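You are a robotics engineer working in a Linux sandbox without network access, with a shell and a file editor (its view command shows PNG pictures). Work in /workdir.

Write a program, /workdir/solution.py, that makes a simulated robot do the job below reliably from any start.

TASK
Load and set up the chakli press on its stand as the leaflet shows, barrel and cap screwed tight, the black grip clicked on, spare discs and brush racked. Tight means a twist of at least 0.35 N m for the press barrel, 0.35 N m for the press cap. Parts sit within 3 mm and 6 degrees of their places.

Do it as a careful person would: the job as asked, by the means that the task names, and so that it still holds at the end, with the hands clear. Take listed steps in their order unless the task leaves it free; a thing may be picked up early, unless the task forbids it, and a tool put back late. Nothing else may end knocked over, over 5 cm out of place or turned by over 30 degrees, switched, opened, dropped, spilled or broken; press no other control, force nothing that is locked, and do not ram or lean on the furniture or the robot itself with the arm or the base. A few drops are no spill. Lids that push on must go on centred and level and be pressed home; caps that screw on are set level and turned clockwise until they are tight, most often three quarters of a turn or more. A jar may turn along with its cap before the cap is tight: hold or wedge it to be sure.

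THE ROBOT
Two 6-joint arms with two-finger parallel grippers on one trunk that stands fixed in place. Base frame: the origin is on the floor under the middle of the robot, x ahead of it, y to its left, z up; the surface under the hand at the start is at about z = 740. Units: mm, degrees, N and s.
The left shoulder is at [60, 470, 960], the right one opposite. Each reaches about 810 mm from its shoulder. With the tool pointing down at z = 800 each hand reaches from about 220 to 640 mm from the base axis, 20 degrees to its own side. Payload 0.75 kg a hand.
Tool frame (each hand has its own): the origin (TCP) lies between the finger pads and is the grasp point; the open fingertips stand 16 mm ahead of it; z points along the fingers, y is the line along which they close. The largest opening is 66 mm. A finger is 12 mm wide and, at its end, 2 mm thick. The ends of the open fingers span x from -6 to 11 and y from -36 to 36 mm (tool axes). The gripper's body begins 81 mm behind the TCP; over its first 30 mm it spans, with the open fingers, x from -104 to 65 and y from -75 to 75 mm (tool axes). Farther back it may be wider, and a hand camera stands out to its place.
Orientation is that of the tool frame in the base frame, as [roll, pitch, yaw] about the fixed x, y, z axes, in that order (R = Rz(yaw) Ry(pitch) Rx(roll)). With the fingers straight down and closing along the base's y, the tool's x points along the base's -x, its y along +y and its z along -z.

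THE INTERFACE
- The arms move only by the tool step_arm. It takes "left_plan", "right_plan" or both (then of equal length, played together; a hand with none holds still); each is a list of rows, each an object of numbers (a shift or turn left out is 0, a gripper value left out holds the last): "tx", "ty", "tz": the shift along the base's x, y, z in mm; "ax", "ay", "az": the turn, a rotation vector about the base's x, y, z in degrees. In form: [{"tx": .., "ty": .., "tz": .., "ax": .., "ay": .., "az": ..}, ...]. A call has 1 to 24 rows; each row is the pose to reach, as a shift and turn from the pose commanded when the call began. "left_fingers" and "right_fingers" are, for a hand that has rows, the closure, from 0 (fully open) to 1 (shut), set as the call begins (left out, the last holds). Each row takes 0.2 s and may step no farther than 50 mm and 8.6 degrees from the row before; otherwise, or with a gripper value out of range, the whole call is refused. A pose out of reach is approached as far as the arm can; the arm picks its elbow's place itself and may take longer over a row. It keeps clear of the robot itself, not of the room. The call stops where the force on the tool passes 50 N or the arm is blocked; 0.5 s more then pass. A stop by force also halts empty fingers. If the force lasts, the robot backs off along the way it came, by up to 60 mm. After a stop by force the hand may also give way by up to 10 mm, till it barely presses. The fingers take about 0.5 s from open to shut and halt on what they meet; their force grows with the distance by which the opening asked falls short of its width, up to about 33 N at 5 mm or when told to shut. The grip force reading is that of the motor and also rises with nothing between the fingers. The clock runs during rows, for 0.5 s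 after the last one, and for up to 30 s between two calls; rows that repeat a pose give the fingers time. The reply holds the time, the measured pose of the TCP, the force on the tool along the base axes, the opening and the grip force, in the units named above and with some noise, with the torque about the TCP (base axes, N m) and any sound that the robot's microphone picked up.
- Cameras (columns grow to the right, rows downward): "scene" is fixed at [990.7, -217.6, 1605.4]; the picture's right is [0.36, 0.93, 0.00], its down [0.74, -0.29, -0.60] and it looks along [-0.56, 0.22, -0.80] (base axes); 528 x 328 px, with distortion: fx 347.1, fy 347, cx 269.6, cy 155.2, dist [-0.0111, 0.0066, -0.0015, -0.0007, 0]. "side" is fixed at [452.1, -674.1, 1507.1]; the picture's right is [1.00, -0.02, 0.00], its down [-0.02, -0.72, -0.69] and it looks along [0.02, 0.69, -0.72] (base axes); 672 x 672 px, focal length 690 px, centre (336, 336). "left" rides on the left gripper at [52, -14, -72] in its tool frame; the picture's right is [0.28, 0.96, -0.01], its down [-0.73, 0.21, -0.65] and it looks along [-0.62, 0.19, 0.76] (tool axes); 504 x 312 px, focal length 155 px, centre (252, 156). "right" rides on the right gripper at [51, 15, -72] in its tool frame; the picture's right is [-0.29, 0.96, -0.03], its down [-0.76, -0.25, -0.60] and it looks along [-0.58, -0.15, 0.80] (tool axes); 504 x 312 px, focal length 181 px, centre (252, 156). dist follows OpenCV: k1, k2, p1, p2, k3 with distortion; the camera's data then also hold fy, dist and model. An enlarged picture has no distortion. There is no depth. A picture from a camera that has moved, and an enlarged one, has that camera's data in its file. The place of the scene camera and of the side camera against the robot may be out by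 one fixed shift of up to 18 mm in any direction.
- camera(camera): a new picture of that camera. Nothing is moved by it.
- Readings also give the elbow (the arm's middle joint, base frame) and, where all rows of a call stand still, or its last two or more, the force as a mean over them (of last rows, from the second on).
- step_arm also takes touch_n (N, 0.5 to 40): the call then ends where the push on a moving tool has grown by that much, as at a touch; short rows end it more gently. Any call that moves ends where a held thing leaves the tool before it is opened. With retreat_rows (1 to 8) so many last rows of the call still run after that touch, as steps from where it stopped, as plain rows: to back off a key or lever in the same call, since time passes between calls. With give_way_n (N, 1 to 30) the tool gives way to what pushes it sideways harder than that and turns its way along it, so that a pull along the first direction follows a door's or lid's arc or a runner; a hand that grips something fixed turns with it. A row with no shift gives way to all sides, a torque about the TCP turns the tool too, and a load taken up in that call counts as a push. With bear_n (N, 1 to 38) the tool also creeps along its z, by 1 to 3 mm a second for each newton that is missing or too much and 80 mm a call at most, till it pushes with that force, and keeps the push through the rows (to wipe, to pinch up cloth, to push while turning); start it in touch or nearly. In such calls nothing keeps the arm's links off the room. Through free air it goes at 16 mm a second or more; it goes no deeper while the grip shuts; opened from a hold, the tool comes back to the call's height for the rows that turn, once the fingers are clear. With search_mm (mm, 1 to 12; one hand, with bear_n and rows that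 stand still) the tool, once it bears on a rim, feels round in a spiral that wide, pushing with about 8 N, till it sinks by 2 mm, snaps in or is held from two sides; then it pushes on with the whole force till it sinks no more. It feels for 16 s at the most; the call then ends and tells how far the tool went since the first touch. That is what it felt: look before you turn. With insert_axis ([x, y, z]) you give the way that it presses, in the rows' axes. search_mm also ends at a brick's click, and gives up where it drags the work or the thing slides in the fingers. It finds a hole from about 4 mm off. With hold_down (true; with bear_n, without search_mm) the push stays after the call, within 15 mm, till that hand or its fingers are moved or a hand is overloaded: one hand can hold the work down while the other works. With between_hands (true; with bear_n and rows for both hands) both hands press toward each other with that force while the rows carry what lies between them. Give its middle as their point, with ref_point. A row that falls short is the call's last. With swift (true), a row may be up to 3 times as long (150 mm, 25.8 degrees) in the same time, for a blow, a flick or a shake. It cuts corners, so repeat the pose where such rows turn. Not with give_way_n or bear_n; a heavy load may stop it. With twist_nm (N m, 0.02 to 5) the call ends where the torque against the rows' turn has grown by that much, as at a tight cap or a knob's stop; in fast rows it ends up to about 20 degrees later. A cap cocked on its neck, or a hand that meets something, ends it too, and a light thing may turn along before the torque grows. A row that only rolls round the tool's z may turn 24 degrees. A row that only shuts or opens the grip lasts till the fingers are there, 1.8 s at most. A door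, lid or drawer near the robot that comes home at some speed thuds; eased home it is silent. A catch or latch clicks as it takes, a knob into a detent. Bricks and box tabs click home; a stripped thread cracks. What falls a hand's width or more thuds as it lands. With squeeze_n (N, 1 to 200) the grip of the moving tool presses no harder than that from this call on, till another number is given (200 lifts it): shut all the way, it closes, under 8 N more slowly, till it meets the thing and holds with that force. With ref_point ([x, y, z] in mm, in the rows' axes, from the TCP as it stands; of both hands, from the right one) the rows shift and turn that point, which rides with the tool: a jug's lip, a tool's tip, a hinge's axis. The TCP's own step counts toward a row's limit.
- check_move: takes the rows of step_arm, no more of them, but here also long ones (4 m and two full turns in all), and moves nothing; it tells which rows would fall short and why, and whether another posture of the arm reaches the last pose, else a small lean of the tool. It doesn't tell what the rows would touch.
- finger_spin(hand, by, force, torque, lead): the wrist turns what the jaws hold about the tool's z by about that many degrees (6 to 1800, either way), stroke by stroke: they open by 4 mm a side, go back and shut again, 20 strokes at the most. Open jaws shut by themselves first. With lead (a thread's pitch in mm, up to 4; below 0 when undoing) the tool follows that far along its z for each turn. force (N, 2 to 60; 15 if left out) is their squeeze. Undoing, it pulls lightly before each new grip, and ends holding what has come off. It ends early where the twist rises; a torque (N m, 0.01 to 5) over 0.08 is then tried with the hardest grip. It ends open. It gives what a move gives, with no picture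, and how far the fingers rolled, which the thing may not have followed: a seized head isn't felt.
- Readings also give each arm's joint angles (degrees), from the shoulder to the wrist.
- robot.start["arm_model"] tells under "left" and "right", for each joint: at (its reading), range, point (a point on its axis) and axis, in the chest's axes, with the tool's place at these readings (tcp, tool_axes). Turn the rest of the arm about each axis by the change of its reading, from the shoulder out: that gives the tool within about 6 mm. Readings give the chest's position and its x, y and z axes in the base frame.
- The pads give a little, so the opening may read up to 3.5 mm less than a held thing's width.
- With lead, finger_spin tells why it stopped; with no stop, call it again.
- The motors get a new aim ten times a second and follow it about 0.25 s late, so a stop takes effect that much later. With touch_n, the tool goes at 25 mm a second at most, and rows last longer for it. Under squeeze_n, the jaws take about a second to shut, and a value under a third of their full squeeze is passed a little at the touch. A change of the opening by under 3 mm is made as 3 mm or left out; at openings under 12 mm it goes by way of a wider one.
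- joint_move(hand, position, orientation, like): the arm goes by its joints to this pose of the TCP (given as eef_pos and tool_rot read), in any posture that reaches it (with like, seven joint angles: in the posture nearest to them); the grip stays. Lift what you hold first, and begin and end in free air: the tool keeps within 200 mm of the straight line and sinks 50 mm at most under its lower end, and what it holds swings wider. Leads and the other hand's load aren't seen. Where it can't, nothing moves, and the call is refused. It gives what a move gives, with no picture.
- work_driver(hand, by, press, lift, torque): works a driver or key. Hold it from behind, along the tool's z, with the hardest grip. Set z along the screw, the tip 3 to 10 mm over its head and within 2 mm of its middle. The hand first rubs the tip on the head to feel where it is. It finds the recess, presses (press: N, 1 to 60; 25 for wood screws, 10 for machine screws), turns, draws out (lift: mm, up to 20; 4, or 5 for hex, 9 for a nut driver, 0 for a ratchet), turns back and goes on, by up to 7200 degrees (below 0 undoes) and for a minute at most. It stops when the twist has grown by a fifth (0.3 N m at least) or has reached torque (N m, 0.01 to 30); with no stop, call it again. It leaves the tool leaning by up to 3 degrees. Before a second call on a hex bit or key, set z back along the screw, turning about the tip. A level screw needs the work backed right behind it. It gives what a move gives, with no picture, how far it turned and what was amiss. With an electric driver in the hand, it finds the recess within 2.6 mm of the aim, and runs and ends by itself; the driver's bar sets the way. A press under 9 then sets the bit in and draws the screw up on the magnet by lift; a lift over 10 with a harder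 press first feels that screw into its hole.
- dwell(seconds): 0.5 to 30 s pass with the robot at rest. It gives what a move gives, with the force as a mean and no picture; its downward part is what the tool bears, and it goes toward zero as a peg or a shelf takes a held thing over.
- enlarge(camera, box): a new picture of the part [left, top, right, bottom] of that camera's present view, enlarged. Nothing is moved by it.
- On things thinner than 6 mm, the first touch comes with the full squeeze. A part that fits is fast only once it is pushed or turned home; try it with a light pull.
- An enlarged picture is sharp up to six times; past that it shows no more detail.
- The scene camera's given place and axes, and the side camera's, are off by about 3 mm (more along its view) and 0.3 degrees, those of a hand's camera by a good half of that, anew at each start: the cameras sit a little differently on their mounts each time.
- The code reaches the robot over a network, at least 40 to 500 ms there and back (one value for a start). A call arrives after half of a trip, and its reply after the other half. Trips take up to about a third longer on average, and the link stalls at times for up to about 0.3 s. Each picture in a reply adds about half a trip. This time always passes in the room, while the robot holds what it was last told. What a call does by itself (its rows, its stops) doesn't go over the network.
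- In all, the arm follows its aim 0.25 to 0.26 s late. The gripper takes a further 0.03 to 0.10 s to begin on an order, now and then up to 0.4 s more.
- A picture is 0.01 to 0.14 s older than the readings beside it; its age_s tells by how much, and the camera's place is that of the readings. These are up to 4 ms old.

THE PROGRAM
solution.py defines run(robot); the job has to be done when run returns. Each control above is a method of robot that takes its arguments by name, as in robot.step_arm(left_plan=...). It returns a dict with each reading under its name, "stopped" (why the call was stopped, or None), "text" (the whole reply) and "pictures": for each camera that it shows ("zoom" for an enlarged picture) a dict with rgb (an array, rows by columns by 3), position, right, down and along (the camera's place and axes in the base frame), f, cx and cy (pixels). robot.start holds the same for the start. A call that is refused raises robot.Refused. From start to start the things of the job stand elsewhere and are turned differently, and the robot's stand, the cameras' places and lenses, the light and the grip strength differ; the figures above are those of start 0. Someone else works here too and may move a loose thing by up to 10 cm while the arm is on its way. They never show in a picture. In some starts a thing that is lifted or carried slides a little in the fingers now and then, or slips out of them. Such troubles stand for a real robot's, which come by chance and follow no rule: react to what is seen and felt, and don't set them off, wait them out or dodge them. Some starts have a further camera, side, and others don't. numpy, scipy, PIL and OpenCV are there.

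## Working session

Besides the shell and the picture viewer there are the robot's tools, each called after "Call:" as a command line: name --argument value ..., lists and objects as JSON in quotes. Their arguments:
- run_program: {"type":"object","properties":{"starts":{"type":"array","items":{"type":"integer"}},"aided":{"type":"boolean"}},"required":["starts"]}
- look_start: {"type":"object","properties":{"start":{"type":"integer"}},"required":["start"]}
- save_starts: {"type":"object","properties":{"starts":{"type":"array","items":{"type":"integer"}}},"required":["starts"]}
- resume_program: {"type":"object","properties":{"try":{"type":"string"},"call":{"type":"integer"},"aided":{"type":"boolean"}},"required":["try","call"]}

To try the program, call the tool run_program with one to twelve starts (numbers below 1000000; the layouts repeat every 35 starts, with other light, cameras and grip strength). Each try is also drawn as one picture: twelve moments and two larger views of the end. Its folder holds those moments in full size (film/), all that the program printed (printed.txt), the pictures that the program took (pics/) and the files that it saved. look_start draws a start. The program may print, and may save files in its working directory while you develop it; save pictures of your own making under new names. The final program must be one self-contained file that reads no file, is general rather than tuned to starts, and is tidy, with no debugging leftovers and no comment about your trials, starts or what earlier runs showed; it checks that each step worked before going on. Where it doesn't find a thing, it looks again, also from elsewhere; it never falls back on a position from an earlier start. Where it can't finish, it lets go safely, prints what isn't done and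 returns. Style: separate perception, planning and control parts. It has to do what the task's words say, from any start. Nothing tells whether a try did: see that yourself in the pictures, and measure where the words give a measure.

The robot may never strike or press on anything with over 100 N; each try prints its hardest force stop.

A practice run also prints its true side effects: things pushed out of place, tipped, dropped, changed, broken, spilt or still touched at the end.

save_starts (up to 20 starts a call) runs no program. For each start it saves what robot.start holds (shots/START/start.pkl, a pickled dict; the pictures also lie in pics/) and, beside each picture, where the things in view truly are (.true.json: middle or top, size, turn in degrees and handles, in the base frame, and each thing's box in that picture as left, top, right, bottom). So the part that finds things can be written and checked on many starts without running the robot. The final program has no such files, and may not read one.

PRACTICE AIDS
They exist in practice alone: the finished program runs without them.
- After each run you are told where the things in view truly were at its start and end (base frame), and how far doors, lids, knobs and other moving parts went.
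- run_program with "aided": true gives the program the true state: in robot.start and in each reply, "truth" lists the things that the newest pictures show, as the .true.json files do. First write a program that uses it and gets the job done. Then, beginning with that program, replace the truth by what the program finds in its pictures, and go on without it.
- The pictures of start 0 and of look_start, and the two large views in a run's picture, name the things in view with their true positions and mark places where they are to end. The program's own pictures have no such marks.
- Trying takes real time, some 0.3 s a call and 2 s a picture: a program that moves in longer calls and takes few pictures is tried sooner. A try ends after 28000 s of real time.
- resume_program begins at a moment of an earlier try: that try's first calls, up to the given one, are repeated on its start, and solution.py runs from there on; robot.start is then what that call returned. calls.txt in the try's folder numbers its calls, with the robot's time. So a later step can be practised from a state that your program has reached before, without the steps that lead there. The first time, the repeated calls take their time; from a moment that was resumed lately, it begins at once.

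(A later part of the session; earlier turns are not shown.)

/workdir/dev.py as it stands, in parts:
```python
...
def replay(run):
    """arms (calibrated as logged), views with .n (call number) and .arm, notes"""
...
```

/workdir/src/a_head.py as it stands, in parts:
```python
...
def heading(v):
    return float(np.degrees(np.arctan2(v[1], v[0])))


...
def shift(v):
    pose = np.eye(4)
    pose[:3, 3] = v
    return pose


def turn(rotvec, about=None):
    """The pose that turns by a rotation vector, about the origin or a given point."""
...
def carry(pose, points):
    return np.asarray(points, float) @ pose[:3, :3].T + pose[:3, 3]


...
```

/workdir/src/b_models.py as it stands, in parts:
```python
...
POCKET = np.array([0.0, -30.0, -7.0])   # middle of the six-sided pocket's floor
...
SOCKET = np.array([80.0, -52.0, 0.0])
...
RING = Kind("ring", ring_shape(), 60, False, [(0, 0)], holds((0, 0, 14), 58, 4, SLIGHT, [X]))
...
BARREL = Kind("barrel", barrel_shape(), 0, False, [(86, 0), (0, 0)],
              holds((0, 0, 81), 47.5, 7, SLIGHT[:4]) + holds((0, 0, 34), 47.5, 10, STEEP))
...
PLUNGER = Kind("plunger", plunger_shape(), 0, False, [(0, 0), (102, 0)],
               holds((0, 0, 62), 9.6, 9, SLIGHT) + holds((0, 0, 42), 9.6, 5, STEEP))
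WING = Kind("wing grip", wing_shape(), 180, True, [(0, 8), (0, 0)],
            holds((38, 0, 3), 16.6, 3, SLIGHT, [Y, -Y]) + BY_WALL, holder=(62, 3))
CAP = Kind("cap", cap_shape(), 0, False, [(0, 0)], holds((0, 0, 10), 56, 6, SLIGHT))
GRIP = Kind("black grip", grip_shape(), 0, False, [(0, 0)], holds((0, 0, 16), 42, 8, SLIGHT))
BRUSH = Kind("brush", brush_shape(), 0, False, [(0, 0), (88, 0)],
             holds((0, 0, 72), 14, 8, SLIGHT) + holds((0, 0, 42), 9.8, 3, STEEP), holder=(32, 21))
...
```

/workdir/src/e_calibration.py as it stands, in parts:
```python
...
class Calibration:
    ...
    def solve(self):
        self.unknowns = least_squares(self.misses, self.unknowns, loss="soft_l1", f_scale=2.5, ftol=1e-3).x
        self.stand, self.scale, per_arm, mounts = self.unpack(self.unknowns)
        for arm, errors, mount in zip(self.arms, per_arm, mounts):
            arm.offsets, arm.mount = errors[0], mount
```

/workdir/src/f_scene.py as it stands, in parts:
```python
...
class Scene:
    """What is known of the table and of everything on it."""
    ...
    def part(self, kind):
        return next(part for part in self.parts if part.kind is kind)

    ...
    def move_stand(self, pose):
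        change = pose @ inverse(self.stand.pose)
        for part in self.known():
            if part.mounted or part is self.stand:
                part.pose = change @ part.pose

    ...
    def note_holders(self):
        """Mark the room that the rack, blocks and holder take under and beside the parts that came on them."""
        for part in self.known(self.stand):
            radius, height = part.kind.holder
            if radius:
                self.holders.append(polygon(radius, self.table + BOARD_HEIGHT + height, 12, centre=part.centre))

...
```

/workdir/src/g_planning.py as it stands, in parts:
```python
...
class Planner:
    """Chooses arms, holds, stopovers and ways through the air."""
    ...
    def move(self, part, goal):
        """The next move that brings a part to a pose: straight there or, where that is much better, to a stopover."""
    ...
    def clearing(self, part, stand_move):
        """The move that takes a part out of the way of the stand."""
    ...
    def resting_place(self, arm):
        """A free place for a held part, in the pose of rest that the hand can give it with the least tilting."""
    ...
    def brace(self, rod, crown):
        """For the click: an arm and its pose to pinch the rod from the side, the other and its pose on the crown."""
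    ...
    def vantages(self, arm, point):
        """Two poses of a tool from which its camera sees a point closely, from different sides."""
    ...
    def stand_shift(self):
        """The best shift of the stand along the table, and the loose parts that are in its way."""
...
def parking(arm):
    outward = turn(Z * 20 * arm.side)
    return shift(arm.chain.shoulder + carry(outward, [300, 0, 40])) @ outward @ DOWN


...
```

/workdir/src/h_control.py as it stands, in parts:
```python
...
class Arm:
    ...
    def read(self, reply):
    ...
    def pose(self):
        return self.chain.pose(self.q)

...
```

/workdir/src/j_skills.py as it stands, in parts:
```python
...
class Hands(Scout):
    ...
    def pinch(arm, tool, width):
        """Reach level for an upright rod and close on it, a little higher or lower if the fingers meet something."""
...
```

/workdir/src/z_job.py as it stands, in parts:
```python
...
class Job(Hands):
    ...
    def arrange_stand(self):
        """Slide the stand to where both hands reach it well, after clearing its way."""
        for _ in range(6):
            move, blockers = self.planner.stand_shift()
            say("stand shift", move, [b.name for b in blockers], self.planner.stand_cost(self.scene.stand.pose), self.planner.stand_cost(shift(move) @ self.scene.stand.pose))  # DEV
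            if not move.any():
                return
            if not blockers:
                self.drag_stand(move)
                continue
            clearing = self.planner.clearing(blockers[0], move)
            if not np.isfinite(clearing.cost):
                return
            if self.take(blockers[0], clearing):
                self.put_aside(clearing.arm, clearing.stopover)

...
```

```bash
cd /workdir && cat src/d_kinematics.py; cat exp/p1.py; cat dev.py; cat build.py; cat src/devhead.py src/devtail.py 2>/dev/null || cat devhead.py devtail.py; cat lg ovs; cat exp/nd.py
```

```text
# ============================================================================ model of an arm

JOINTS = [0, 1, 3, 4, 5, 6]     # of the seven readings, the third is no joint


def spin(axis, angles):
    """Rotation matrices about y (axis 1) or z (axis 2) for an array of angles."""
    a = np.radians(angles)
    i, j = (axis + 1) % 3, (axis + 2) % 3
    matrices = np.zeros(np.shape(a) + (3, 3))
    matrices[..., axis, axis] = 1
    matrices[..., i, i] = matrices[..., j, j] = np.cos(a)
    matrices[..., j, i] = np.sin(a)
    matrices[..., i, j] = -np.sin(a)
    return matrices


class Chain:
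    """An arm's kinematics: waist, shoulder, elbow and a spherical wrist. All methods take arrays of postures."""

    def __init__(self, model, tcp):
        points = np.array(model["point"], float)
        upper = points[3] - points[1]
        mirror = -np.sign(model["axis"][0][2])
        self.signs = np.array([mirror, 1, 1, mirror, 1, mirror])    # from the readings to the angles used here
        outward = spin(2, -mirror * model["at"][0])[:, 0]
        self.shoulder = np.array(tcp) - model["tcp"] + points[1]
        self.upper, self.fore = length(upper), length(points[5] - points[3])
        self.hand = length(model["tcp"] - points[5])
        self.crank = heading([upper[2], upper @ outward]) - model["at"][1]
        self.low, self.high = np.array(model["range"], float)[JOINTS].T

    def links(self, q):
        """The elbow, the wrist and the tool's pose."""
        q = np.moveaxis(np.asarray(q, float), -1, 0)
        waist = spin(2, -q[0])
        forearm = waist @ spin(1, q[1] + q[2])
        elbow = self.shoulder + self.upper * (waist @ spin(1, q[1] + self.crank))[..., 2]
        wrist = elbow + self.fore * forearm[..., 2]
        pose = np.zeros(q.shape[1:] + (4, 4))
        pose[..., :3, :3] = forearm @ spin(2, -q[3]) @ spin(1, q[4]) @ spin(2, -q[5])
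        pose[..., :3, 3] = wrist + self.hand * pose[..., :3, 2]
        pose[..., 3, 3] = 1
        return elbow, wrist, pose

    def pose(self, q):
        return self.links(q)[2]

    def reach(self, bend):
        """How far the wrist is from the shoulder with the elbow bent by this angle."""
        return np.sqrt(self.upper ** 2 + self.fore ** 2 + 2 * self.upper * self.fore * np.cos(np.radians(bend)))

    def within_reach(self, poses, bend=30):
        """The poses, drawn level toward the shoulder as far as the elbow needs to stay bent."""
        poses = np.array(poses, float)
        wrist = poses[..., :3, 3] - self.hand * poses[..., :3, 2] - self.shoulder
        allowed = np.sqrt(np.maximum(self.reach(bend) ** 2 - wrist[..., 2] ** 2, 1e4))
        excess = np.maximum(np.linalg.norm(wrist[..., :2], axis=-1) - allowed, 0)
        poses[..., :2, 3] -= unit(wrist[..., :2]) * excess[..., None]
        return poses

    def solve(self, poses):
        """Joint angles for poses, elbow up and wrist bent forward; out of reach the elbow comes out straight."""
        x, y, z = np.moveaxis(poses[..., :3, 3] - self.hand * poses[..., :3, 2] - self.shoulder, -1, 0)
        a, b = self.upper, self.fore
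        bend = np.arccos(np.clip((x * x + y * y + z * z - a * a - b * b) / (2 * a * b), -1, 1))
        rise = np.arctan2(np.hypot(x, y), z) - np.arctan2(b * np.sin(bend), a + b * np.cos(bend))
        waist, rise, bend = np.degrees([-np.arctan2(y, x), rise, bend])
        m = (spin(2, -waist) @ spin(1, rise + bend)).swapaxes(-1, -2) @ poses[..., :3, :3]
        wrist = np.degrees([-np.arctan2(m[..., 1, 2], m[..., 0, 2]), np.arccos(np.clip(m[..., 2, 2], -1, 1)),
                            -np.arctan2(m[..., 2, 1], -m[..., 2, 0])])
        return np.stack([waist, rise - self.crank, bend + self.crank, *wrist], axis=-1)

    def jacobian(self, q):
        """The TCP's shift (mm) and turn (degrees) for one degree of each joint."""
        here, *moved = self.pose(q + 0.01 * np.eye(7, 6, -1))
        return np.array([difference(pose, here) for pose in moved]).T / 0.01

    def torques(self, q, force, torque=(0, 0, 0)):
        """The joint torques (N m) that make the tool exert this force and torque."""
        jacobian = self.jacobian(q)
        return np.degrees(jacobian[:3].T) @ force / 1000 + jacobian[3:].T @ torque

    def weight_torques(self, q):
        """Roughly the torque (N m) that the arm's own weight puts on each joint."""
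        def energy(posture):
            elbow, wrist, pose = self.links(posture)
            return 9.81e-3 * (1.1 * elbow[..., 2] + 0.7 * wrist[..., 2] + 0.7 * pose[..., 2, :] @ [-10, 0, -100, 1])
        q = np.asarray(q, float)[..., None, :]
        return (energy(q) - energy(q + 0.01 * np.eye(6))) / np.radians(0.01)

    def strain(self, q):
        """How awkward postures are: near a joint's end, a straight elbow or a straight wrist. Endless if too near."""
        room = np.minimum(q - self.low, self.high - q).min(axis=-1)
        bend, wrist = q[..., 2] - self.crank, q[..., 4]
        fold = 112 - 14 * (np.abs(q[..., 5]) > 110) - wrist
        cost = (np.maximum(50 - bend, 0) / 18) ** 2 + (np.maximum(45 - wrist, 0) / 18) ** 2
        cost += (np.maximum(25 - room, 0) / 18) ** 2 + (q[..., 3] / 150) ** 2 + (q[..., 5] / 350) ** 2
        return np.where((room > 7) & (bend > 22) & (wrist > 19) & (fold > 0), cost, np.inf)
import sys; sys.path.insert(0,'/workdir')
from dev import *
import time
arms,views,notes=replay('013_start33')
print([ (k if isinstance(k,str) else k[0]) for k in notes][:3] if not isinstance(notes,dict) else list(notes))
import os
os.environ['OPENBLAS_NUM_THREADS']='1'
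import glob,pickle,json,time
for _f in sorted(glob.glob('/workdir/src/[a-y]_*.py')): exec(compile(open(_f).read(),_f,'exec'))
np.set_printoptions(precision=2,suppress=True,linewidth=170)
from scipy.spatial.transform import Rotation as Rot
def rpose(r,h):
    P=shift(r[h+'_eef_pos']); P[:3,:3]=Rot.from_euler('xyz',r[h+'_tool_rot'],degrees=True).as_matrix(); return P
def draw(view,contours,sc=1,text=''):
    im=cv2.resize(view.rgb,None,fx=sc,fy=sc,interpolation=cv2.INTER_CUBIC)
    for c in contours:
        for u,s in zip(c.pixels,c.support()):
            cv2.circle(im,tuple((((u+.5)*sc-.5)*16).astype(int)),12,(0,255,0) if s>.4 else (255,0,255),-1,cv2.LINE_AA,4)
    cv2.putText(im,text,(3,14),0,.45,(0,255,255),1)
    return im
def sheet(ims,cols,name='v/a.jpg',size=None):
    if size: ims=[cv2.resize(i,None,fx=min(size[0]/i.shape[1],size[1]/i.shape[0]),fy=min(size[0]/i.shape[1],size[1]/i.shape[0]),interpolation=cv2.INTER_AREA) for i in ims]
    h=max(i.shape[0] for i in ims);w=max(i.shape[1] for i in ims)
    M=np.zeros((h*((len(ims)+cols-1)//cols),w*cols,3),np.uint8)
    for k,i in enumerate(ims): M[h*(k//cols):h*(k//cols)+i.shape[0],w*(k%cols):w*(k%cols)+i.shape[1]]=i
    cv2.imwrite('/workdir/'+name,M[...,::-1],[1,90])
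def S(s): return np.diag([s,s,s,1.])
def note(*a): pass
def say(*a): print(*[round(float(x),2) if isinstance(x,(float,np.floating)) else x for x in a])
def show(*a): pass
def readlog(run,pics=True):
    if not os.path.isdir(run): run=glob.glob(f'/workdir/runs/{run}')[0]
    f=open(run+'/log.pkl','rb')
    while True:
        try: n,k,r=pickle.load(f)
        except Exception: return
        if n!='note' and pics:
            for p in (r.get('pictures') or {}).values(): p['rgb']=cv2.imdecode(np.frombuffer(p['rgb'],np.uint8),1)
        yield n,k,r
def plot(series,title='',size=(480,330),lines=False,xl=None,yl=None):
    im=np.full((size[1],size[0],3),255,np.uint8); A=np.vstack([np.c_[x,y] for x,y in series]); lo,hi=A.min(0),A.max(0)
    if xl: lo[0],hi[0]=xl
    if yl: lo[1],hi[1]=yl
    f=lambda p:(np.array([30,size[1]-18])+(np.array(p)-lo)/(hi-lo+1e-9)*[size[0]-40,-size[1]+30]).astype(int)
    for a in (0,1):
        r=(hi[a]-lo[a])/5+1e-9; st=10**np.floor(np.log10(r)); st*=5 if r/st>5 else 2 if r/st>2 else 1
        for t in np.arange(np.ceil(lo[a]/st),hi[a]/st)*st:
            p,q=lo.copy(),hi.copy(); p[a]=q[a]=t; cv2.line(im,f(p),f(q),(220,220,220) if abs(t)>1e-9 else (120,120,120)); cv2.putText(im,f'{t:.3g}',f(p)+([-8,13] if a==0 else [-29,3]),0,.33,(0,0,0))
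    for (x,y),c in zip(series,itertools.cycle([(220,0,0),(0,0,220),(0,160,0),(200,120,0),(160,0,160),(0,160,160)])):
        P=f(np.c_[x,y])
        for p in P: cv2.circle(im,p,1,c,-1)
        if lines: cv2.polylines(im,[P.astype(np.int32)],False,c)
    cv2.putText(im,title,(40,14),0,.45,(0,0,0)); return im
class Stub: pass
def views009(run):
    V=[];tag=None
    for n,k,r in readlog(run):
        if n=='start': rb=Stub(); rb.start=r; A={h:Arm(rb,h) for h in('left','right')}
        if n=='note' and k!='lag': tag=k
        if n!='note' and 'left_eef_pos' in r: last=r
        if n=='enlarge':
            a=A[k['camera']]; a.read(last); v=View(r['pictures']['zoom']); v.arm=a; v.joints=a.measured; v.gap=a.gap; v.tag=tag; V.append(v)
    return A,V,rb.start
def seat(v):
    a=v.arm; v.pose=a.chain.pose(v.joints+a.offsets)@a.mount; v.blockers=[(fingers_shape(round(v.gap)),inverse(a.mount),1.0)]; return v
def cal009(s):
    A,V,st=views009(f'009_start{s}'); stand,scale,c=pickle.load(open(f'/workdir/runs/009_start{s}/cal.pkl','rb'))
    for h,a in A.items(): a.offsets,a.mount=c[h]
    return A,[seat(v) for v in V],stand,scale
S009=[1,2,8,10,13,15,17,19,21,22,25,32]

def replay(run):
    """arms (calibrated as logged), views with .n (call number) and .arm, notes"""
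    V=[];N={};i=-1
    for n,k,r in readlog(run):
        if n=='note': N.setdefault(k,[]).append((i,*r)); continue
        i+=1
        if n=='start': rb=Stub(); rb.start=r; A={h:Arm(rb,h) for h in('left','right')}; N['start']=r
        if 'left_eef_pos' in r: last=r
        if n=='enlarge' and k['camera'] in A:
            a=A[k['camera']]; a.read(last); v=View(r['pictures']['zoom']); v.arm=a; v.joints=a.measured; v.gap=a.gap; v.n=i; v.truth=r.get('truth'); V.append(v)
    for h,a in A.items(): a.offsets,a.mount=N['cal'][0][3][h]
    return A,[v.arm.seat(v) for v in V],N
"""build.py [exp/eN.py | final]"""
import sys,glob,re
a=sys.argv[1] if len(sys.argv)>1 else ''
src=''.join(open(f).read() for f in sorted(glob.glob('/workdir/src/[a-z]_*.py')))
if a=='final': out=''.join(l for l in src.splitlines(True) if not l.rstrip().endswith('# DEV'))
else: out=open('/workdir/devhead.py').read()+src+('\n'+open(a).read() if a else '')+open('/workdir/devtail.py').read()
compile(out,'solution.py','exec'); open('/workdir/solution.py','w').write(out); print(len(out.splitlines()),'lines')
import os
os.environ['OPENBLAS_NUM_THREADS']='1'; os.environ['OMP_NUM_THREADS']='1'
SKIP_DISCS=False

# ---- development wrapper
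import pickle as _pk, time as _tm, traceback as _tb
np.set_printoptions(precision=2,suppress=True,linewidth=200)
class _Rec:
    def __init__(s,robot):
        s._r=robot; s.start=robot.start; s.Refused=robot.Refused; s.f=open('log.pkl','wb'); s.n=0; s.clock=0; s.truth={}; s.last=robot.start
        s.t=open('log.txt','w'); s.put('start',{},robot.start)
    def put(s,n,k,r):
        r=dict(r)
        if r.get('pictures'): r['pictures']={c:{**p,'rgb':cv2.imencode('.png',np.ascontiguousarray(p['rgb']),[16,1])[1].tobytes()} for c,p in r['pictures'].items()}
        _pk.dump((n,k,r),s.f); s.f.flush()
    def __getattr__(s,n):
        def f(**k):
            s.n+=1
            try: r=getattr(s._r,n)(**k)
            except s.Refused as e:
                s.put(n,k,{'refused':str(e)}); say('REFUSED',n,str(e)[:200]); raise
            s.put(n,k,r); s.clock=r.get('clock',s.clock); s.last=r
            if r.get('stopped'): say('STOPPED',n,r['stopped'])
            for l in r.get('text','').split('\n'):
                if any(w in l.lower() for w in ('sound','heard','thud','click','crack')): say('SOUND',l[:200])
            return r
        return f
def note(kind,*a): _pk.dump(('note',kind,a),REC.f)
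def say(*a): print(f'[{REC.n} {REC.clock:.0f}s cpu{_tm.process_time():.0f}]',*[round(float(x),2) if isinstance(x,(float,np.floating)) else x for x in a],file=REC.t,flush=True)
def show(tag,contours,text=''):
    v=contours[0].view; im=v.rgb.copy()
    for c in contours:
        for u,s in zip(c.pixels,c.support()): cv2.circle(im,tuple((u*16).astype(int)),12,(0,255,0) if s>.4 else (255,0,255),-1,cv2.LINE_AA,4)
    cv2.putText(im,f'{REC.n} {tag} {text}',(3,14),0,.45,(0,255,255),1); os.makedirs('ov',exist_ok=True)
    cv2.imwrite(f'ov/{REC.n:04d}_{tag.replace(" ","_")}.jpg',im[...,::-1],[1,85])
_run=run
def run(robot):
    global REC
    cv2.setNumThreads(1)
    REC=_Rec(robot)
    try: _run(REC)
    except Exception:
        say(_tb.format_exc()); print('CRASH',_tb.format_exc()[-300:])
    import resource
    say('END mem',resource.getrusage(0).ru_maxrss//1024)
#!/bin/bash
# lg RUN [from-call [to-call]] : compact log
awk -v a=${2:-0} -v b=${3:-99999} '{n=substr($1,2)+0; if($1~/^\[/)keep=(n>=a&&n<=b); if(keep)print}' /workdir/runs/$1/log.txt | sed -E 's/^\[([0-9]+) [0-9]+s cpu[0-9]+\]/\1/; s/\[ +/[/g; s/ +\]/]/g; s/([0-9]\.[0-9])[0-9]([] ])/\1\2/2g' | tr -s ' '
#!/usr/bin/env python
# ovs RUN n n n ... [RUN n n] : sheet of overlays (or raw pics) for call numbers
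import sys,glob,cv2,numpy as np
ims=[]
for a in sys.argv[1:]:
    if 'start' in a: run=a; continue
    f=glob.glob(f'/workdir/runs/{run}/film/{a[1:]}_*') if a[0]=='f' else (a[0]!='r' and glob.glob(f'/workdir/runs/{run}/ov/{int(a):04d}_*')) or glob.glob(f'/workdir/runs/{run}/pics/{int(a.lstrip("r")):03d}_*.png')
    im=cv2.imread(f[0]); k=min(504/im.shape[1],312/im.shape[0]); im=cv2.resize(im,None,fx=k,fy=k,interpolation=cv2.INTER_AREA); o=np.zeros((312,504,3),np.uint8); o[:im.shape[0],:im.shape[1]]=im; ims.append(o)
c=min(3,len(ims)) if len(ims)!=4 else 2; ims+=[ims[0]*0]*(-len(ims)%c)
cv2.imwrite('/workdir/v/a.jpg',np.vstack([np.hstack(ims[i:i+c]) for i in range(0,len(ims),c)]))
SKIP_DISCS=True
```

```bash
cd /workdir && cat > exp/p1.py <<'E'
import sys; sys.path.insert(0,'/workdir')
from dev import *
import time
exec(open('src/z_job.py').read())
for rn in ('013_start33','013_start12'):
    arms,views,N=replay(rn)
    _,stand,scale,_=N['cal'][0]
    sc=Scene(stand,scale); _,sc.boards,sc.edge,poses=N['scene'][0]
    for p,q in zip(sc.parts,poses): p.pose=q
    sc.note_holders()
    A=[arms['left'],arms['right']]
    for a in A: a.measured=a.chain.solve(parking(a))-a.offsets
    pl=Planner(sc,A)
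    t=time.time(); mv,bl=pl.stand_shift(); print('shift',mv,[b.name for b in bl],time.time()-t)
    t=time.time(); c=pl.clearing(sc.part(GRIP),mv); print('clearing',c.cost,c.stopover[:3,3],time.time()-t)
    sc.move_stand(shift(mv)@sc.stand.pose)
    axis=carry(sc.stand.pose,POCKET*scale)
    for k,z in ((RING,0),(BARREL,8),(WING,78.2),(CAP,84.5),(PLUNGER,66.2),(GRIP,141)):
        p=sc.part(k); p.pose=shift(axis+Z*z*scale)@turn(Z*heading(sc.stand.pose[:,0])); p.mounted=True
    t=time.time(); cost,h,pinch,pr,press=pl.brace(axis+Z*(112.5*scale+3),axis+Z*168*scale)
    print('brace',cost,h.name,h.chain.solve(pinch),pinch[:3,2],pr.chain.solve(press),time.time()-t)
    for a in A:
        t=time.time(); v=pl.vantages(a,sc.part(CAP).centre); print('vant',[a.chain.solve(x).round() for x in v],time.time()-t)
    a=A[0]; p=sc.part(BRUSH); m=pl.move(p,sc.stand.pose@shift(SOCKET*scale)); a=m.arm
    print('brush',m.cost,m.arm.name,m.hold.spot,m.stopover)
    a.load,a.hold,a.grasp=p,m.hold,m.grasp
    t=time.time(); r=pl.resting_place(a); print('rest',r[:3,3],time.time()-t)
E
python exp/p1.py
```

```text
shift [-30. -50.  -0.] [] 0.274120569229126
clearing 0.8322120160958298 [ 392.   -148.    750.27] 0.29097986221313477
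brace 8.05410484457942 left [40.32 51.08 77.89 88.58 75.73 52.11] [-0.49 -0.85 -0.17] [ -56.91   33.98   62.37    0.     83.65 -152.91] 0.03894376754760742
vant [array([ 55.,  36.,  51.,  10.,  83., -46.]), array([ 68.,  39.,  45., -13.,  90.,  67.])] 0.013208627700805664
vant [array([-49.,  24.,  71., -11.,  76.,  53.]), array([-66.,  28.,  65.,  14.,  87., -87.])] 0.01454305648803711
brush 0.1408676876798721 right [ 0.  0. 72.] None
rest [ 452.   -400.    738.27] 0.08872795104980469
shift [-50. -10.  -0.] [] 0.2630479335784912
clearing 0.012870171276928286 [ 332.   -124.    741.88] 0.2819662094116211
brace 8.04707171815945 left [41.21 51.14 78.3  89.26 75.04 51.65] [-0.49 -0.85 -0.17] [ -57.17   32.33   66.09    0.     81.58 -153.17] 0.035531044006347656
vant [array([ 57.,  39.,  53.,  10.,  78., -45.]), array([ 67.,  42.,  48., -13.,  85.,  68.])] 0.010789155960083008
vant [array([-50.,  22.,  75., -11.,  75.,  53.]), array([-66.,  27.,  67.,  14.,  86., -87.])] 0.011305570602416992
brush 0.09572266975518158 right [ 0.  0. 72.] None
rest [488.   -64.   741.88] 0.07854628562927246
```

```bash
cd /workdir && python build.py exp/nd.py
```

```text
2385 lines
```

Call:
run_program --starts '[33,12]' --aided true

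```text
start 33: the program ran to its end; ended at 1574 s after 868 calls; force stops 1, the hardest at 52 N; side effects: none; picture: runs/026_start33/film.png
truly, at the start (base frame, mm): press stand middle [377.0, 43.0, 761.0], turned -4.0 degrees; steel press disc middle [384.0, -268.0, 773.0], turned 95.0 degrees; steel press disc middle [414.0, -265.0, 773.0], turned 95.0 degrees; steel press disc middle [444.0, -262.0, 773.0], turned 95.0 degrees; steel press disc middle [474.0, -260.0, 773.0], turned 95.0 degrees; steel press disc middle [504.0, -257.0, 773.0], turned 95.0 degrees; steel press disc middle [534.0, -254.0, 773.0], turned 95.0 degrees; six sided press ring middle [544.0, 175.0, 760.0], turned 4.0 degrees; brass star disc middle [333.0, -175.0, 760.0], turned -81.0 degrees; dough roll middle [278.0, 199.0, 767.0], turned -64.0 degrees; press plunger middle [540.0, 261.0, 795.0], turned 124.0 degrees; steel wing grip middle [362.0, 322.0, 762.0], turned 72.0 degrees; blue disc brush middle [494.0, -176.0, 793.0], turned -129.0 degrees; press barrel middle [588.0, 404.0, 773.0], turned 78.0 degrees; press cap middle [451.0, 236.0, 765.0], turned 81.0 degrees; black palm grip middle [415.0, -193.0, 764.0], turned -125.0 degrees
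truly, at the end (base frame, mm): press stand middle [349.0, -4.0, 761.0], turned -5.0 degrees; steel press disc middle [384.0, -268.0, 773.0], turned 95.0 degrees; steel press disc middle [414.0, -265.0, 773.0], turned 95.0 degrees; steel press disc middle [444.0, -262.0, 773.0], turned 95.0 degrees; steel press disc middle [474.0, -260.0, 773.0], turned 95.0 degrees; steel press disc middle [504.0, -257.0, 773.0], turned 95.0 degrees; steel press disc middle [534.0, -254.0, 773.0], turned 95.0 degrees; six sided press ring middle [346.0, -34.0, 766.0], turned -66.0 degrees; brass star disc middle [345.0, -34.0, 764.0], turned -80.0 degrees; dough roll middle [345.0, -37.0, 795.0], turned 49.0 degrees; press plunger middle [346.0, -33.0, 868.0], turned 51.0 degrees; steel wing grip middle [346.0, -34.0, 839.0], turned -5.0 degrees; blue disc brush middle [494.0, -176.0, 793.0], turned -129.0 degrees; press barrel middle [346.0, -34.0, 810.0], turned 25.0 degrees; press cap middle [346.0, -34.0, 856.0], turned -33.0 degrees; black palm grip middle [346.0, -33.0, 912.0], turned -134.0 degrees
Stopped, because the right arm was stopped: stopped in row 2 (right hand): the force on the tool passed its limit at 52 N (the readings are from after the stop); the commanded pose is now the measured one. Not done: spare disc, spare disc, spare disc, spare disc, spare disc, spare disc, black grip, brush.

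start 12: the program ran to its end; ended at 1501 s after 704 calls; force stops 0; side effects: none; picture: runs/026_start12/film.png
truly, at the start (base frame, mm): press stand middle [391.0, -2.0, 764.0], turned -15.0 degrees; steel press disc middle [375.0, -305.0, 775.0], turned 98.0 degrees; steel press disc middle [404.0, -301.0, 775.0], turned 98.0 degrees; steel press disc middle [432.0, -298.0, 775.0], turned 98.0 degrees; steel press disc middle [461.0, -294.0, 775.0], turned 98.0 degrees; steel press disc middle [490.0, -290.0, 775.0], turned 98.0 degrees; steel press disc middle [518.0, -286.0, 775.0], turned 98.0 degrees; six sided press ring middle [515.0, 289.0, 763.0], turned -69.0 degrees; brass star disc middle [331.0, -221.0, 764.0], turned -70.0 degrees; dough roll middle [576.0, 410.0, 770.0], turned -17.0 degrees; press plunger middle [393.0, 421.0, 797.0], turned 74.0 degrees; steel wing grip middle [327.0, 306.0, 765.0], turned 85.0 degrees; blue disc brush middle [473.0, -211.0, 795.0], turned 55.0 degrees; press barrel middle [482.0, 381.0, 780.0], turned -129.0 degrees; press cap middle [454.0, 230.0, 768.0], turned -150.0 degrees; black palm grip middle [408.0, -184.0, 767.0], turned 133.0 degrees
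truly, at the end (base frame, mm): press stand middle [345.0, -12.0, 764.0], turned -20.0 degrees; steel press disc middle [375.0, -305.0, 775.0], turned 98.0 degrees; steel press disc middle [404.0, -301.0, 775.0], turned 98.0 degrees; steel press disc middle [432.0, -298.0, 775.0], turned 98.0 degrees; steel press disc middle [461.0, -294.0, 775.0], turned 98.0 degrees; steel press disc middle [490.0, -290.0, 775.0], turned 98.0 degrees; steel press disc middle [518.0, -286.0, 775.0], turned 98.0 degrees; six sided press ring middle [335.0, -39.0, 769.0], turned -82.0 degrees; brass star disc middle [334.0, -40.0, 767.0], turned -52.0 degrees; dough roll middle [333.0, -37.0, 796.0], turned -69.0 degrees; press plunger middle [335.0, -40.0, 866.0], turned -24.0 degrees; steel wing grip middle [334.0, -39.0, 839.0], turned -19.0 degrees; blue disc brush middle [473.0, -211.0, 795.0], turned 55.0 degrees; press barrel middle [335.0, -39.0, 811.0], turned -44.0 degrees; press cap middle [335.0, -39.0, 855.0], turned 53.0 degrees; black palm grip middle [335.0, -40.0, 909.0], turned 173.0 degrees
Stopped, because the black grip does not sit in its place. Not done: spare disc, spare disc, spare disc, spare disc, spare disc, spare disc, black grip, brush.
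```

```bash
cd /workdir; ./lg 026_start33 | grep -v -E "settle|found|see stand| twist|resync" | cut -c1-150 | awk '$1>140' | head -150
```

```text
143 see ring 0.84 727 [-0.2 -0.2 -0.4] [0.2 -0.3 0.5]
145 see ring 0.82 740 [0.1 0.0 -0.1] [0.2 -0.3 -0.0]
145 see ring 0.83 1467 [0.0 0.0 -0.1] [0.2 -0.3 -0.0]
150 closed ring gap 57.7 of 58.43 [1.1 0.3 -0.0 0.2 -0.0 0.0]
152 held ring 0.84 700 57.7 [0.0 0.2 0.0] [-0.1 -0.3 0.0]
155 rim 0 [-0.88 -0.8 0.1] [-0.0 0.0 -0.1]
156 rim 0 [-0.73 -1. 0.1] [-0.1 -0.0 -0.1]
158 rim 1 [-0.68 0.0 -3.9] [0.2 -0.0 -0.1]
159 down [-0.31 -0.0 0.6] [0.0 0.0 0.2]
168 see ring 0.77 1400 [-0.2 -0.2 0.1] [-0.0 -0.2 -0.4]
168 SITS ring [-0.53 -30.2 -6.2] [-0.5 -0.2 0.7] 0.33
168 STEP star disc 0.67 right [0. 0. 1.2] [0. 0. -1.] False [-48. 30. 107. 0. 44. 2.]
173 see star disc 0.9 290 [0.12 -0.2 -0.5] [0.2 -0.1 -0.2]
175 see star disc 0.87 286 [-0.0 -0.1 -0.0] [0.1 -0.0 -0.1]
175 see star disc 0.9 576 [-0.04 -0.0 -0.0] [0.1 -0.1 -0.0]
178 closed star disc gap 43.7 of 45.33 [-0.7 0.2 -0.9 0.0 0.0 0.2]
180 held star disc 0.88 240 43.7 [0.0 -0.1 -0.0] [-0.2 -0.1 -0.2]
182 see ring 0.84 255 [0.4 -0.4 0.] [0. -0. 0.2]
196 see star disc 0.92 344 [-0.0 -0.3 -2.0] [0.1 0.0 -0.0]
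196 SITS star disc [-0.62 -30.5 -0.9] [-0.4 0.1 -0.2] 0.12
196 STEP barrel 4.74 left [0. 0. 34.] [-0.7 0. -0.6] False [-10. 59. 66. 55. 80. -138.]
201 see barrel 0.77 605 [0.2 -0.1 0.6] [-0.2 0.0 -0.2]
203 see barrel 0.74 637 [0.3 -0.1 -0.3] [-0.2 0.0 -0.0]
203 see barrel 0.76 1242 [0.1 -0.1 -0.1] [-0.1 0.0 -0.0]
206 closed barrel gap 46.8 of 47.85 [-0.5 -0.0 -0.1 0. -0.0 -0.0]
209 held barrel 0.74 520 46.8 [-0.1 0.1 0.0] [-0.0 -0.4 -0.0]
211 see ring 0.87 192 [0.1 0.2 0.] [0. -0. 0.0]
215 rim 0 [-0.88 1.6 -5.8] [0.3 0.2 -0.1]
216 down [-0.27 0.6 3.4] [-0.1 -0.0 -0.3]
225 see barrel 0.7 1340 [-0.29 -0.9 -0.2] [0.4 -0.0 0.0]
225 SITS barrel [-0.47 -30.5 4.9] [-0.5 -0.2 3.2] 0.32
230 see barrel 0.73 642 [0.3 0.2 0.4] [-0.0 -0.4 -0.0]
232 see barrel 0.74 635 [0.0 0.0 -0.0] [0.0 -0.3 -0.0]
232 see barrel 0.75 1267 [0.0 0.0 -0.0] [0.0 -0.3 -0.0]
235 closed barrel gap 47.4 of 47.85 [-1.0 0.1 0.5 -0.0 -0.2 -0.0]
239 stroke barrel 289.43 False
247 see barrel 0.72 632 [0.3 0.6 -1.6] [-0.1 -0.3 -0.0]
249 see barrel 0.73 622 [0.1 0.3 0.4] [0. -0.4 -0.0]
249 see barrel 0.73 1257 [0.0 0.1 0.2] [-0.0 -0.4 0.0]
252 closed barrel gap 47.4 of 47.85 [-0.9 0.2 -0.1 -0.0 -0.2 0.1]
256 stroke barrel 578.82 False
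264 see barrel 0.72 640 [-0.3 -0.2 -1.7] [-0.0 -0.2 -0.0]
266 see barrel 0.7 625 [-0.04 -0.1 0.1] [-0.2 -0.3 -0.0]
266 see barrel 0.72 1265 [-0.0 -0.0 0.0] [-0.1 -0.2 -0.0]
269 closed barrel gap 47.4 of 47.85 [0.1 -0.4 -0.3 0.0 0.2 -0.0]
272 STOPPED step_arm stopped in row 22 (right hand): the torque grew by the amount asked; the commanded pose is now the measured one
300 stroke barrel 779.11 True
311 see barrel 0.71 1322 [-0.1 -0.1 -1.6] [-0.1 0.1 0.0]
311 SITS barrel [-0.42 -30.3 0.6] [-0.3 0.3 -1.0] 0.21
311 STEP dough 1.4 left [0. 0. 48.] [-0.17 0. -0.9] False [49. 24. 113. 4. 53. 17.]
316 see dough 0.75 240 [-0.4 -0.4 -0.0] [-0.0 -0.2 -0.]
318 see dough 0.78 242 [-0.2 0.2 0.0] [0.1 -0.1 0.]
318 see dough 0.78 482 [-0.1 0.1 0.0] [0.0 -0.1 0.0]
321 closed dough gap 30.4 of 36.26 [0.0 -0.5 -0.5 -0.1 0.3 0.1]
323 held dough 0.78 242 30.4 [-1.2 0.2 2.5] [0.1 0.0 -0.2]
325 see barrel 0.7 352 [-0.4 -0.43 0.] [-0. -0. -0.0]
329 rim 0 [-1.15 -0.5 -6.3] [0.1 0.2 0.2]
339 see dough 0.76 190 [-0.1 -0.0 0.5] [0.1 0.1 0.0]
339 SITS dough [-2.37 -31.5 1.1] [-1.6 -0.8 0.5] 0.24
344 see barrel 0.73 582 [0.8 0.6 0.6] [0.2 -1.2 -0.0]
346 see barrel 0.74 597 [-0.1 0.0 0.2] [0.1 -0.9 -0.0]
346 see barrel 0.73 1175 [-0.0 0.0 0.1] [0.2 -1.0 -0.0]
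349 closed barrel gap 47.1 of 47.85 [0.5 0.5 -0.7 0.0 -0.1 0.0]
351 STOPPED step_arm stopped in row 3 (right hand): the torque grew by the amount asked; the commanded pose is now the measured one
359 stroke barrel 7.53 True
365 STEP plunger 0.37 left [0. 0. 62.] [0.2 0. -0.9] False [26. 34. 89. -10. 43. 32.]
371 see plunger 0.74 530 [-1.3 0.1 2.7] [0.0 -1.2 -0.0]
373 see plunger 0.76 525 [-0.2 0.1 -0.6] [0.0 -1.6 -0.0]
373 see plunger 0.74 1055 [0.0 0.0 -0.5] [0.0 -1.3 -0.1]
379 closed plunger gap 8.7 of 9.67 [0.9 -1.7 0.6 0.2 0.2 0.1]
381 held plunger 0.7 450 8.7 [1.12 0.2 4.] [-0.1 -1.8 0.0]
383 see barrel 0.71 487 [-0.2 -0.3 0.] [0. 0. 0.]
387 rim 0 [-2.01 -0.5 0.5] [0.0 -0.0 0.0]
388 rim 0 [-1.11 -1.3 0.2] [-0.2 -0.2 0.0]
392 rim 1 [-1.3 -1.95 0.8] [-0.2 0.1 0.2]
393 rim 1 [1.22 -2.9 0.0] [-0.9 -0.5 0.4]
397 rim 2 [-0.98 -1.7 1.6] [-0.0 0.0 0.1]
398 rim 2 [1.19 -3.1 -0.7] [-0.7 -0.2 0.2]
402 rim 3 [-1.55 -1.3 0.2] [-0.0 -0.0 -0.1]
403 rim 3 [1.48 -1.8 -0.9] [-0.6 -0.4 0.2]
407 rim 4 [-1.89 -0.8 0.5] [-0.0 0.0 -0.2]
408 rim 4 [1.57 -1.4 -1.3] [-0.8 -0.4 0.4]
412 rim 5 [0.3 -0.97 -0.8] [0. -0.0 0.0]
413 rim 5 [1.37 -1.7 -1.2] [-0.3 -0.3 0.1]
415 held plunger 0.61 450 8.7 [2.8 0.1 -0.8] [0.1 11.1 -0.0]
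417 held plunger 0.66 462 8.7 [0.3 -0.1 -0.6] [-0.0 -0.6 0.]
419 see barrel 0.76 507 [-0.1 0.2 0.] [-0. -0. -0.]
423 rim 0 [-0.43 -1.0 -2.8] [0.1 -0.2 -0.1]
424 rim 0 [0.23 -1.1 -4.3] [0.1 -0.3 -0.2]
425 down [0.49 -0.4 -0.3] [0.0 -0.0 -0.0]
434 see plunger 0.63 807 [-0.5 0.0 2.] [0.6 0.9 -0.2]
434 SITS plunger [-1.1 -29.95 61.3] [-0.0 -0.4 1.6] 1.1
434 STEP wing grip 1.2 left [38. 0. 3.] [-0.14 0. -0.9] False [37. 22. 121. -12. 40. 119.]
437 see wing grip 0.65 692 [-0.1 -0.3 -0.7] [-0.1 -0.4 -0.0]
439 see wing grip 0.65 607 [-0.0 -0.6 0.3] [-0.5 -0.0 -0.2]
439 see wing grip 0.66 1297 [-0.0 -0.3 0.3] [-0.4 -0.2 -0.1]
446 closed wing grip gap 17.4 of 16.72 [1.4 0.1 -0.3 0.3 0.6 -0.2]
448 held wing grip 0.54 335 17.4 [0.4 0.3 0.6] [-0.2 0.1 -0.7]
450 see barrel 0.72 92 [-0.6 0.0 0.] [0. 0. 0.]
454 rim 0 [-1.41 0.8 -4.0] [0.2 0.2 0.1]
455 down [-0.45 -0.4 -0.1] [0.0 0.1 0.1]
464 see wing grip 0.67 927 [-0.0 -0.4 0.2] [1.0 -1.5 -0.3]
464 SITS wing grip [-0.77 -30.7 71.7] [-0.5 -0.7 0.0] 1.77
469 see plunger 0.63 797 [-0. 0.3 0.5] [0.0 -0.1 -0.2]
469 STEP cap 1.09 left [0. 0. 10.] [0.1 0. -0.9] False [33. 34. 99. -10. 42. 61.]
472 see cap 0.79 595 [-0.1 0.0 0.4] [0.3 -0.6 -0.0]
474 see cap 0.8 572 [-0.1 0.21 -0.7] [0.4 -0.5 -0.0]
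474 see cap 0.8 1165 [-0.03 0.1 -0.4] [0.4 -0.6 -0.1]
480 closed cap gap 55.8 of 56.41 [2.2 1.1 0.5 0.1 0.4 -0.0]
481 STOPPED step_arm stopped in row 6 (left hand): the held thing left the tool; the commanded pose is now the measured one
481 MISHAP the left arm was stopped: stopped in row 6 (left hand): the held thing left the tool; the commanded pose is now the measured one
494 STEP cap 1.08 left [0. 0. 10.] [0.1 0. -0.9] False [36. 36. 95. -8. 43. 52.]
496 see cap 0.8 595 [-0.15 0.2 0.3] [0.3 -0.6 -0.0]
498 see cap 0.8 580 [-0.1 -0.01 -0.2] [0.0 -0.5 -0.0]
498 see cap 0.81 1175 [-0.0 -0. -0.1] [0.1 -0.6 -0.0]
501 closed cap gap 55.5 of 56.41 [0. 0.9 1.0 0.0 -0.0 0.0]
503 held cap 0.77 557 55.5 [0.0 0.2 0.2] [-0.1 -0.4 0.0]
505 see barrel 0.6 242 [0.04 -1.0 0.] [0. 0. 0.]
507 rim 0 [1.21 0.8 -5.3] [0.0 0. -0.0]
509 rim 0 [-0.06 1.5 -5.8] [0.0 -0.0 -0.2]
510 down [0.16 0.5 3.4] [-0.1 -0.2 -0.2]
519 see cap 0.8 1095 [-0.17 -0.0 0.2] [0.0 -0.1 -0.0]
519 SITS cap [-0.11 -30.5 81.7] [0.0 0.4 3.7] 0.39
524 see cap 0.81 540 [0.6 0.5 0.4] [-0.2 0.3 -0.0]
526 see cap 0.78 525 [-0.0 -0.0 -0.1] [-0.3 0.2 -0.]
526 see cap 0.81 1062 [-0.0 -0.0 -0.0] [-0.3 0.2 -0.0]
532 closed cap gap 55.5 of 56.41 [1.9 0.9 0.6 -0.1 0.5 -0.0]
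536 stroke cap 288.68 False
544 see cap 0.81 542 [-0.5 0.3 -1.8] [-0.3 0.2 0.0]
546 see cap 0.77 517 [0.1 0.2 -0.0] [-0.3 0.2 0.]
546 see cap 0.8 1062 [0.05 0.1 -0.0] [-0.3 0.2 0.0]
554 closed cap gap 55.5 of 56.41 [1.8 1.3 -0.3 -0.0 0.6 0.0]
558 stroke cap 577.2 False
566 see cap 0.8 527 [0.01 -0.3 -1.8] [-0.2 0.3 0.0]
568 see cap 0.79 497 [0.0 0.0 -0.1] [-0. 0.3 -0.]
568 see cap 0.8 1020 [0.01 0.0 -0.0] [-0.1 0.3 -0.0]
576 closed cap gap 55.8 of 56.41 [0.8 0.9 1.0 -0.1 0.2 -0.0]
579 STOPPED step_arm stopped in row 23 (right hand): the torque grew by the amount asked; the commanded pose is now the measured one
584 stroke cap 763.91 True
597 see cap 0.8 1055 [0.07 -0.1 -0.8] [0.0 -0.3 -0.0]
597 see wing grip 0.77 732 [1.3 0.5 -0.8] [-3.4 1.6 -2.4]
597 SITS cap [0.03 -30.0 77.5] [0.2 0.9 -0.4] 0.31
597 SITS wing grip [0.41 -30.2 70.9] [0.7 0.8 -0.7] 3.56
602 see plunger 0.74 467 [0.3 -0.3 -1.7] [-0.7 -0.2 -0.0]
602 STEP black grip 0.8 right [0. 0. 16.] [0.14 0. -0.9] False [-37. 33. 101. -7. 40. 39.]
605 see black grip 0.87 250 [-0.4 0.1 0.9] [-0.1 0.2 -0.0]
607 see black grip 0.85 275 [0.3 0.1 -0.0] [0.3 -0.1 -0.0]
607 see black grip 0.88 522 [0.1 0.0 -0.0] [0.1 0.0 -0.0]
611 closed black grip gap 40.6 of 42.31 [-0.3 1.1 -0.7 -0.0 0.0 -0.3]
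613 held black grip 0.77 245 40.3 [0.0 -0.5 0.0] [2.9 -2.2 -0.3]
```

```bash
cd /workdir && ./lg 026_start33 613 | grep -v -E "settle|found|see stand| twist|resync" | cut -c1-150 | head -90; tail -1 runs/026_start33/log.txt; ./lg 026_start33 270 300 | grep twist | awk 'NR%3==1'; ./lg 026_start33 350 360 | grep twist;  ./lg 026_start33 579 585 | grep twist
```

```text
613 held black grip 0.77 245 40.3 [0.0 -0.5 0.0] [2.9 -2.2 -0.3]
616 rim 0 [-0.44 -0.5 -3.5] [-0.2 0.3 0.0]
617 down [-0.44 0.0 -1.9] [-0.0 0.1 -0.1]
626 see black grip 0.87 570 [0.6 0.1 0.] [0.0 -0.3 0.1]
626 SITS black grip [0.4 -30.09 132.2] [0.1 0.2 -1.9] 0.18
626 brace 8.06 left [40. 51. 78. 88. 76. 52.] [-0.4 -0.8 -0.1] [-57. 35. 61. 0. 84. -153.]
633 pinch [0.45 1.6 1.0]
635 pinch [1.55 1.5 0.7]
637 pinch [1.02 1.2 0.2]
639 pinch [0.1 0.56 1.2]
640 pinched 8.7 [-0.39 -0.3 1.4]
645 press 4 2.2 [-0.85 -0.8 1.4]
646 press 7 7.1 [-0.75 -0.5 1.4]
647 press 10 7.2 [-0.75 -0.5 1.4]
648 press 13 9.8 [-0.82 -0.6 1.4]
649 press 16 13.7 [-0.71 -0.6 1.2]
650 press 19 19.5 [-0.69 -0.6 1.1]
651 press 22 23.9 [-0.64 -0.5 1.0]
652 SOUND heard: snap
652 press 25 20.0 [-1.04 -0.8 0.1]
653 press 28 25.4 [-0.88 -0.7 -0.7]
654 press 31 26.0 [-1.14 -0.8 -4.8]
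655 press 34 36.7 [-1.17 -0.9 -7.0]
656 press 37 40.4 [-1.13 -0.9 -7.1]
659 lifted [0.26 -0.7 4.4 -0.3 0.4 -0.0]
669 see black grip 0.86 565 [-0.2 -1.6 -0.7] [-0.2 -0.0 0.]
669 MISHAP the black grip did not click
669 brace 8.05 left [40. 51. 78. 88. 76. 52.] [-0.4 -0.8 -0.1] [-57. 34. 62. 0. 83. -153.]
674 pinch [0.6 0.53 1.1]
675 pinched 8.7 [0.86 0.3 1.3]
680 press 4 1.8 [-1.06 -1.0 1.0]
681 press 7 1.3 [-0.86 -0.4 0.9]
682 press 10 12.9 [-0.88 -0.4 0.7]
683 press 13 15.1 [-0.77 -0.3 0.7]
684 press 16 13.8 [-0.78 -0.4 0.7]
685 press 19 17.7 [-0.78 -0.4 0.7]
686 press 22 19.7 [-0.8 -0.47 0.6]
687 press 25 23.7 [-0.69 -0.4 0.5]
688 press 28 28.6 [-0.53 -0.2 -0.6]
689 press 31 23.3 [-0.92 -0.7 -1.6]
690 press 34 28.3 [-0.79 -0.7 -2.6]
691 press 37 29.4 [-0.73 -0.6 -4.1]
692 press 40 36.5 [-0.71 -0.4 -6.3]
693 press 43 44.4 [-0.5 -0.41 -6.4]
696 lifted [1.23 -1. 4.7 -0.3 -0.0 0.1]
706 see black grip 0.87 565 [0.3 0.2 -0.2] [0.0 -0.2 0.0]
706 MISHAP the black grip did not click
706 brace 8.05 left [40. 51. 78. 88. 76. 52.] [-0.4 -0.8 -0.1] [-57. 34. 62. 0. 83. -153.]
711 pinch [0.29 1.0 0.0]
712 pinched 8.7 [-0.41 0.1 0.2]
717 press 4 2.6 [-0. -0.79 2.4]
718 press 7 5.1 [0.14 -0.6 2.4]
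719 press 10 7.4 [0.04 -0.8 2.4]
720 press 13 11.4 [-0.06 -0.8 2.3]
721 press 16 17.4 [0.02 -0.8 2.2]
722 press 19 18.5 [0.02 -0.8 2.2]
723 press 22 23.1 [0. -0.91 2.2]
724 press 25 18.5 [-0.66 -1.3 2.1]
725 press 28 23.8 [-0.67 -1.4 1.9]
726 press 31 26.9 [-0.67 -1.4 1.9]
727 press 34 31.1 [-0.16 -1.1 0.8]
728 press 37 29.7 [-0.27 -1.2 -0.4]
729 press 40 33.2 [-0.12 -1. -2.0]
730 press 43 33.7 [-0.08 -0.9 -5.5]
731 press 46 49.4 [-0.43 -1.8 -6.9]
734 lifted [1.1 0.26 7.4 -0.2 0.0 -0.1]
745 see black grip 0.86 565 [0.5 1.2 -0.0] [0. 0.1 0.0]
745 MISHAP the black grip did not click
745 brace 8.06 left [40. 51. 78. 88. 76. 52.] [-0.4 -0.8 -0.1] [-57. 35. 62. 0. 84. -153.]
750 pinch [1.23 1.5 -1.8]
752 pinch [3.18 0.4 -1.6]
754 pinch [2.75 0.5 -3.0]
756 pinch [3.42 0.2 -2.0]
757 pinched 8.7 [2.05 -0.1 -1.4]
762 press 4 2.9 [-0.35 -1.0 0.3]
763 press 7 2.7 [-0.34 -0.9 0.3]
764 press 10 5.4 [-0.51 -0.7 -0.5]
765 press 13 14.9 [-0.72 -0.6 -0.7]
766 press 16 13.7 [-0.75 -0.7 -0.7]
767 press 19 17.6 [-0.73 -0.7 -0.7]
768 press 22 23.0 [-0.66 -0.6 -0.8]
769 press 25 25.1 [-0.64 -0.7 -0.8]
770 press 28 24.2 [-0.53 -0.7 -0.8]
771 press 31 28.9 [-0.53 -0.7 -0.9]
772 press 34 31.4 [-0.54 -0.9 -2.5]
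773 press 37 29.9 [-0.84 -1.0 -4.4]
774 press 40 37.1 [-0.87 -0.9 -6.1]
777 lifted [0.5 -0.87 5.1 -0.1 0.0 0.1]
787 see black grip 0.87 565 [-0.1 -1.1 0.6] [-0.0 -0.1 -0.0]
787 MISHAP the black grip did not click
[868 1574s cpu40] END mem 206
273 twist 2.69 0.3 14.7 -0.52
276 twist 10.3 0.7 14.3 -1.01
279 twist 12.78 0.8 14.7 -0.97
282 twist 13.67 0.9 13.7 -0.97
285 twist 14.31 0.9 13.4 -0.97
288 twist 14.97 0.9 14.5 -0.99
291 twist 15.57 0.9 14.0 -1.0
294 twist 16.11 0.9 13.7 -1.0
297 twist 16.61 0.9 13.6 -1.0
300 twist 17.16 0.9 14.0 -1.05
352 twist 0.14 0.6 14.5 0.0
353 twist 0.24 0.7 13.9 0.0
354 twist 0.73 0.8 13.4 -0.09
355 twist 1.23 0.7 13.2 -0.19
356 twist 2.7 0.69 11.8 -0.21
357 twist 4.57 0.6 15.1 -0.7
358 twist 4.99 0.8 14.9 -1.18
359 twist 6.13 0.8 13.1 -1.12
580 twist 2.02 0.1 7.1 0.02
581 twist 2.53 0.4 7.6 0.05
582 twist 2.72 0.5 5.1 -0.04
583 twist 3.03 0.4 4.7 -0.01
584 twist 3.33 0.5 4.9 -0.01
```

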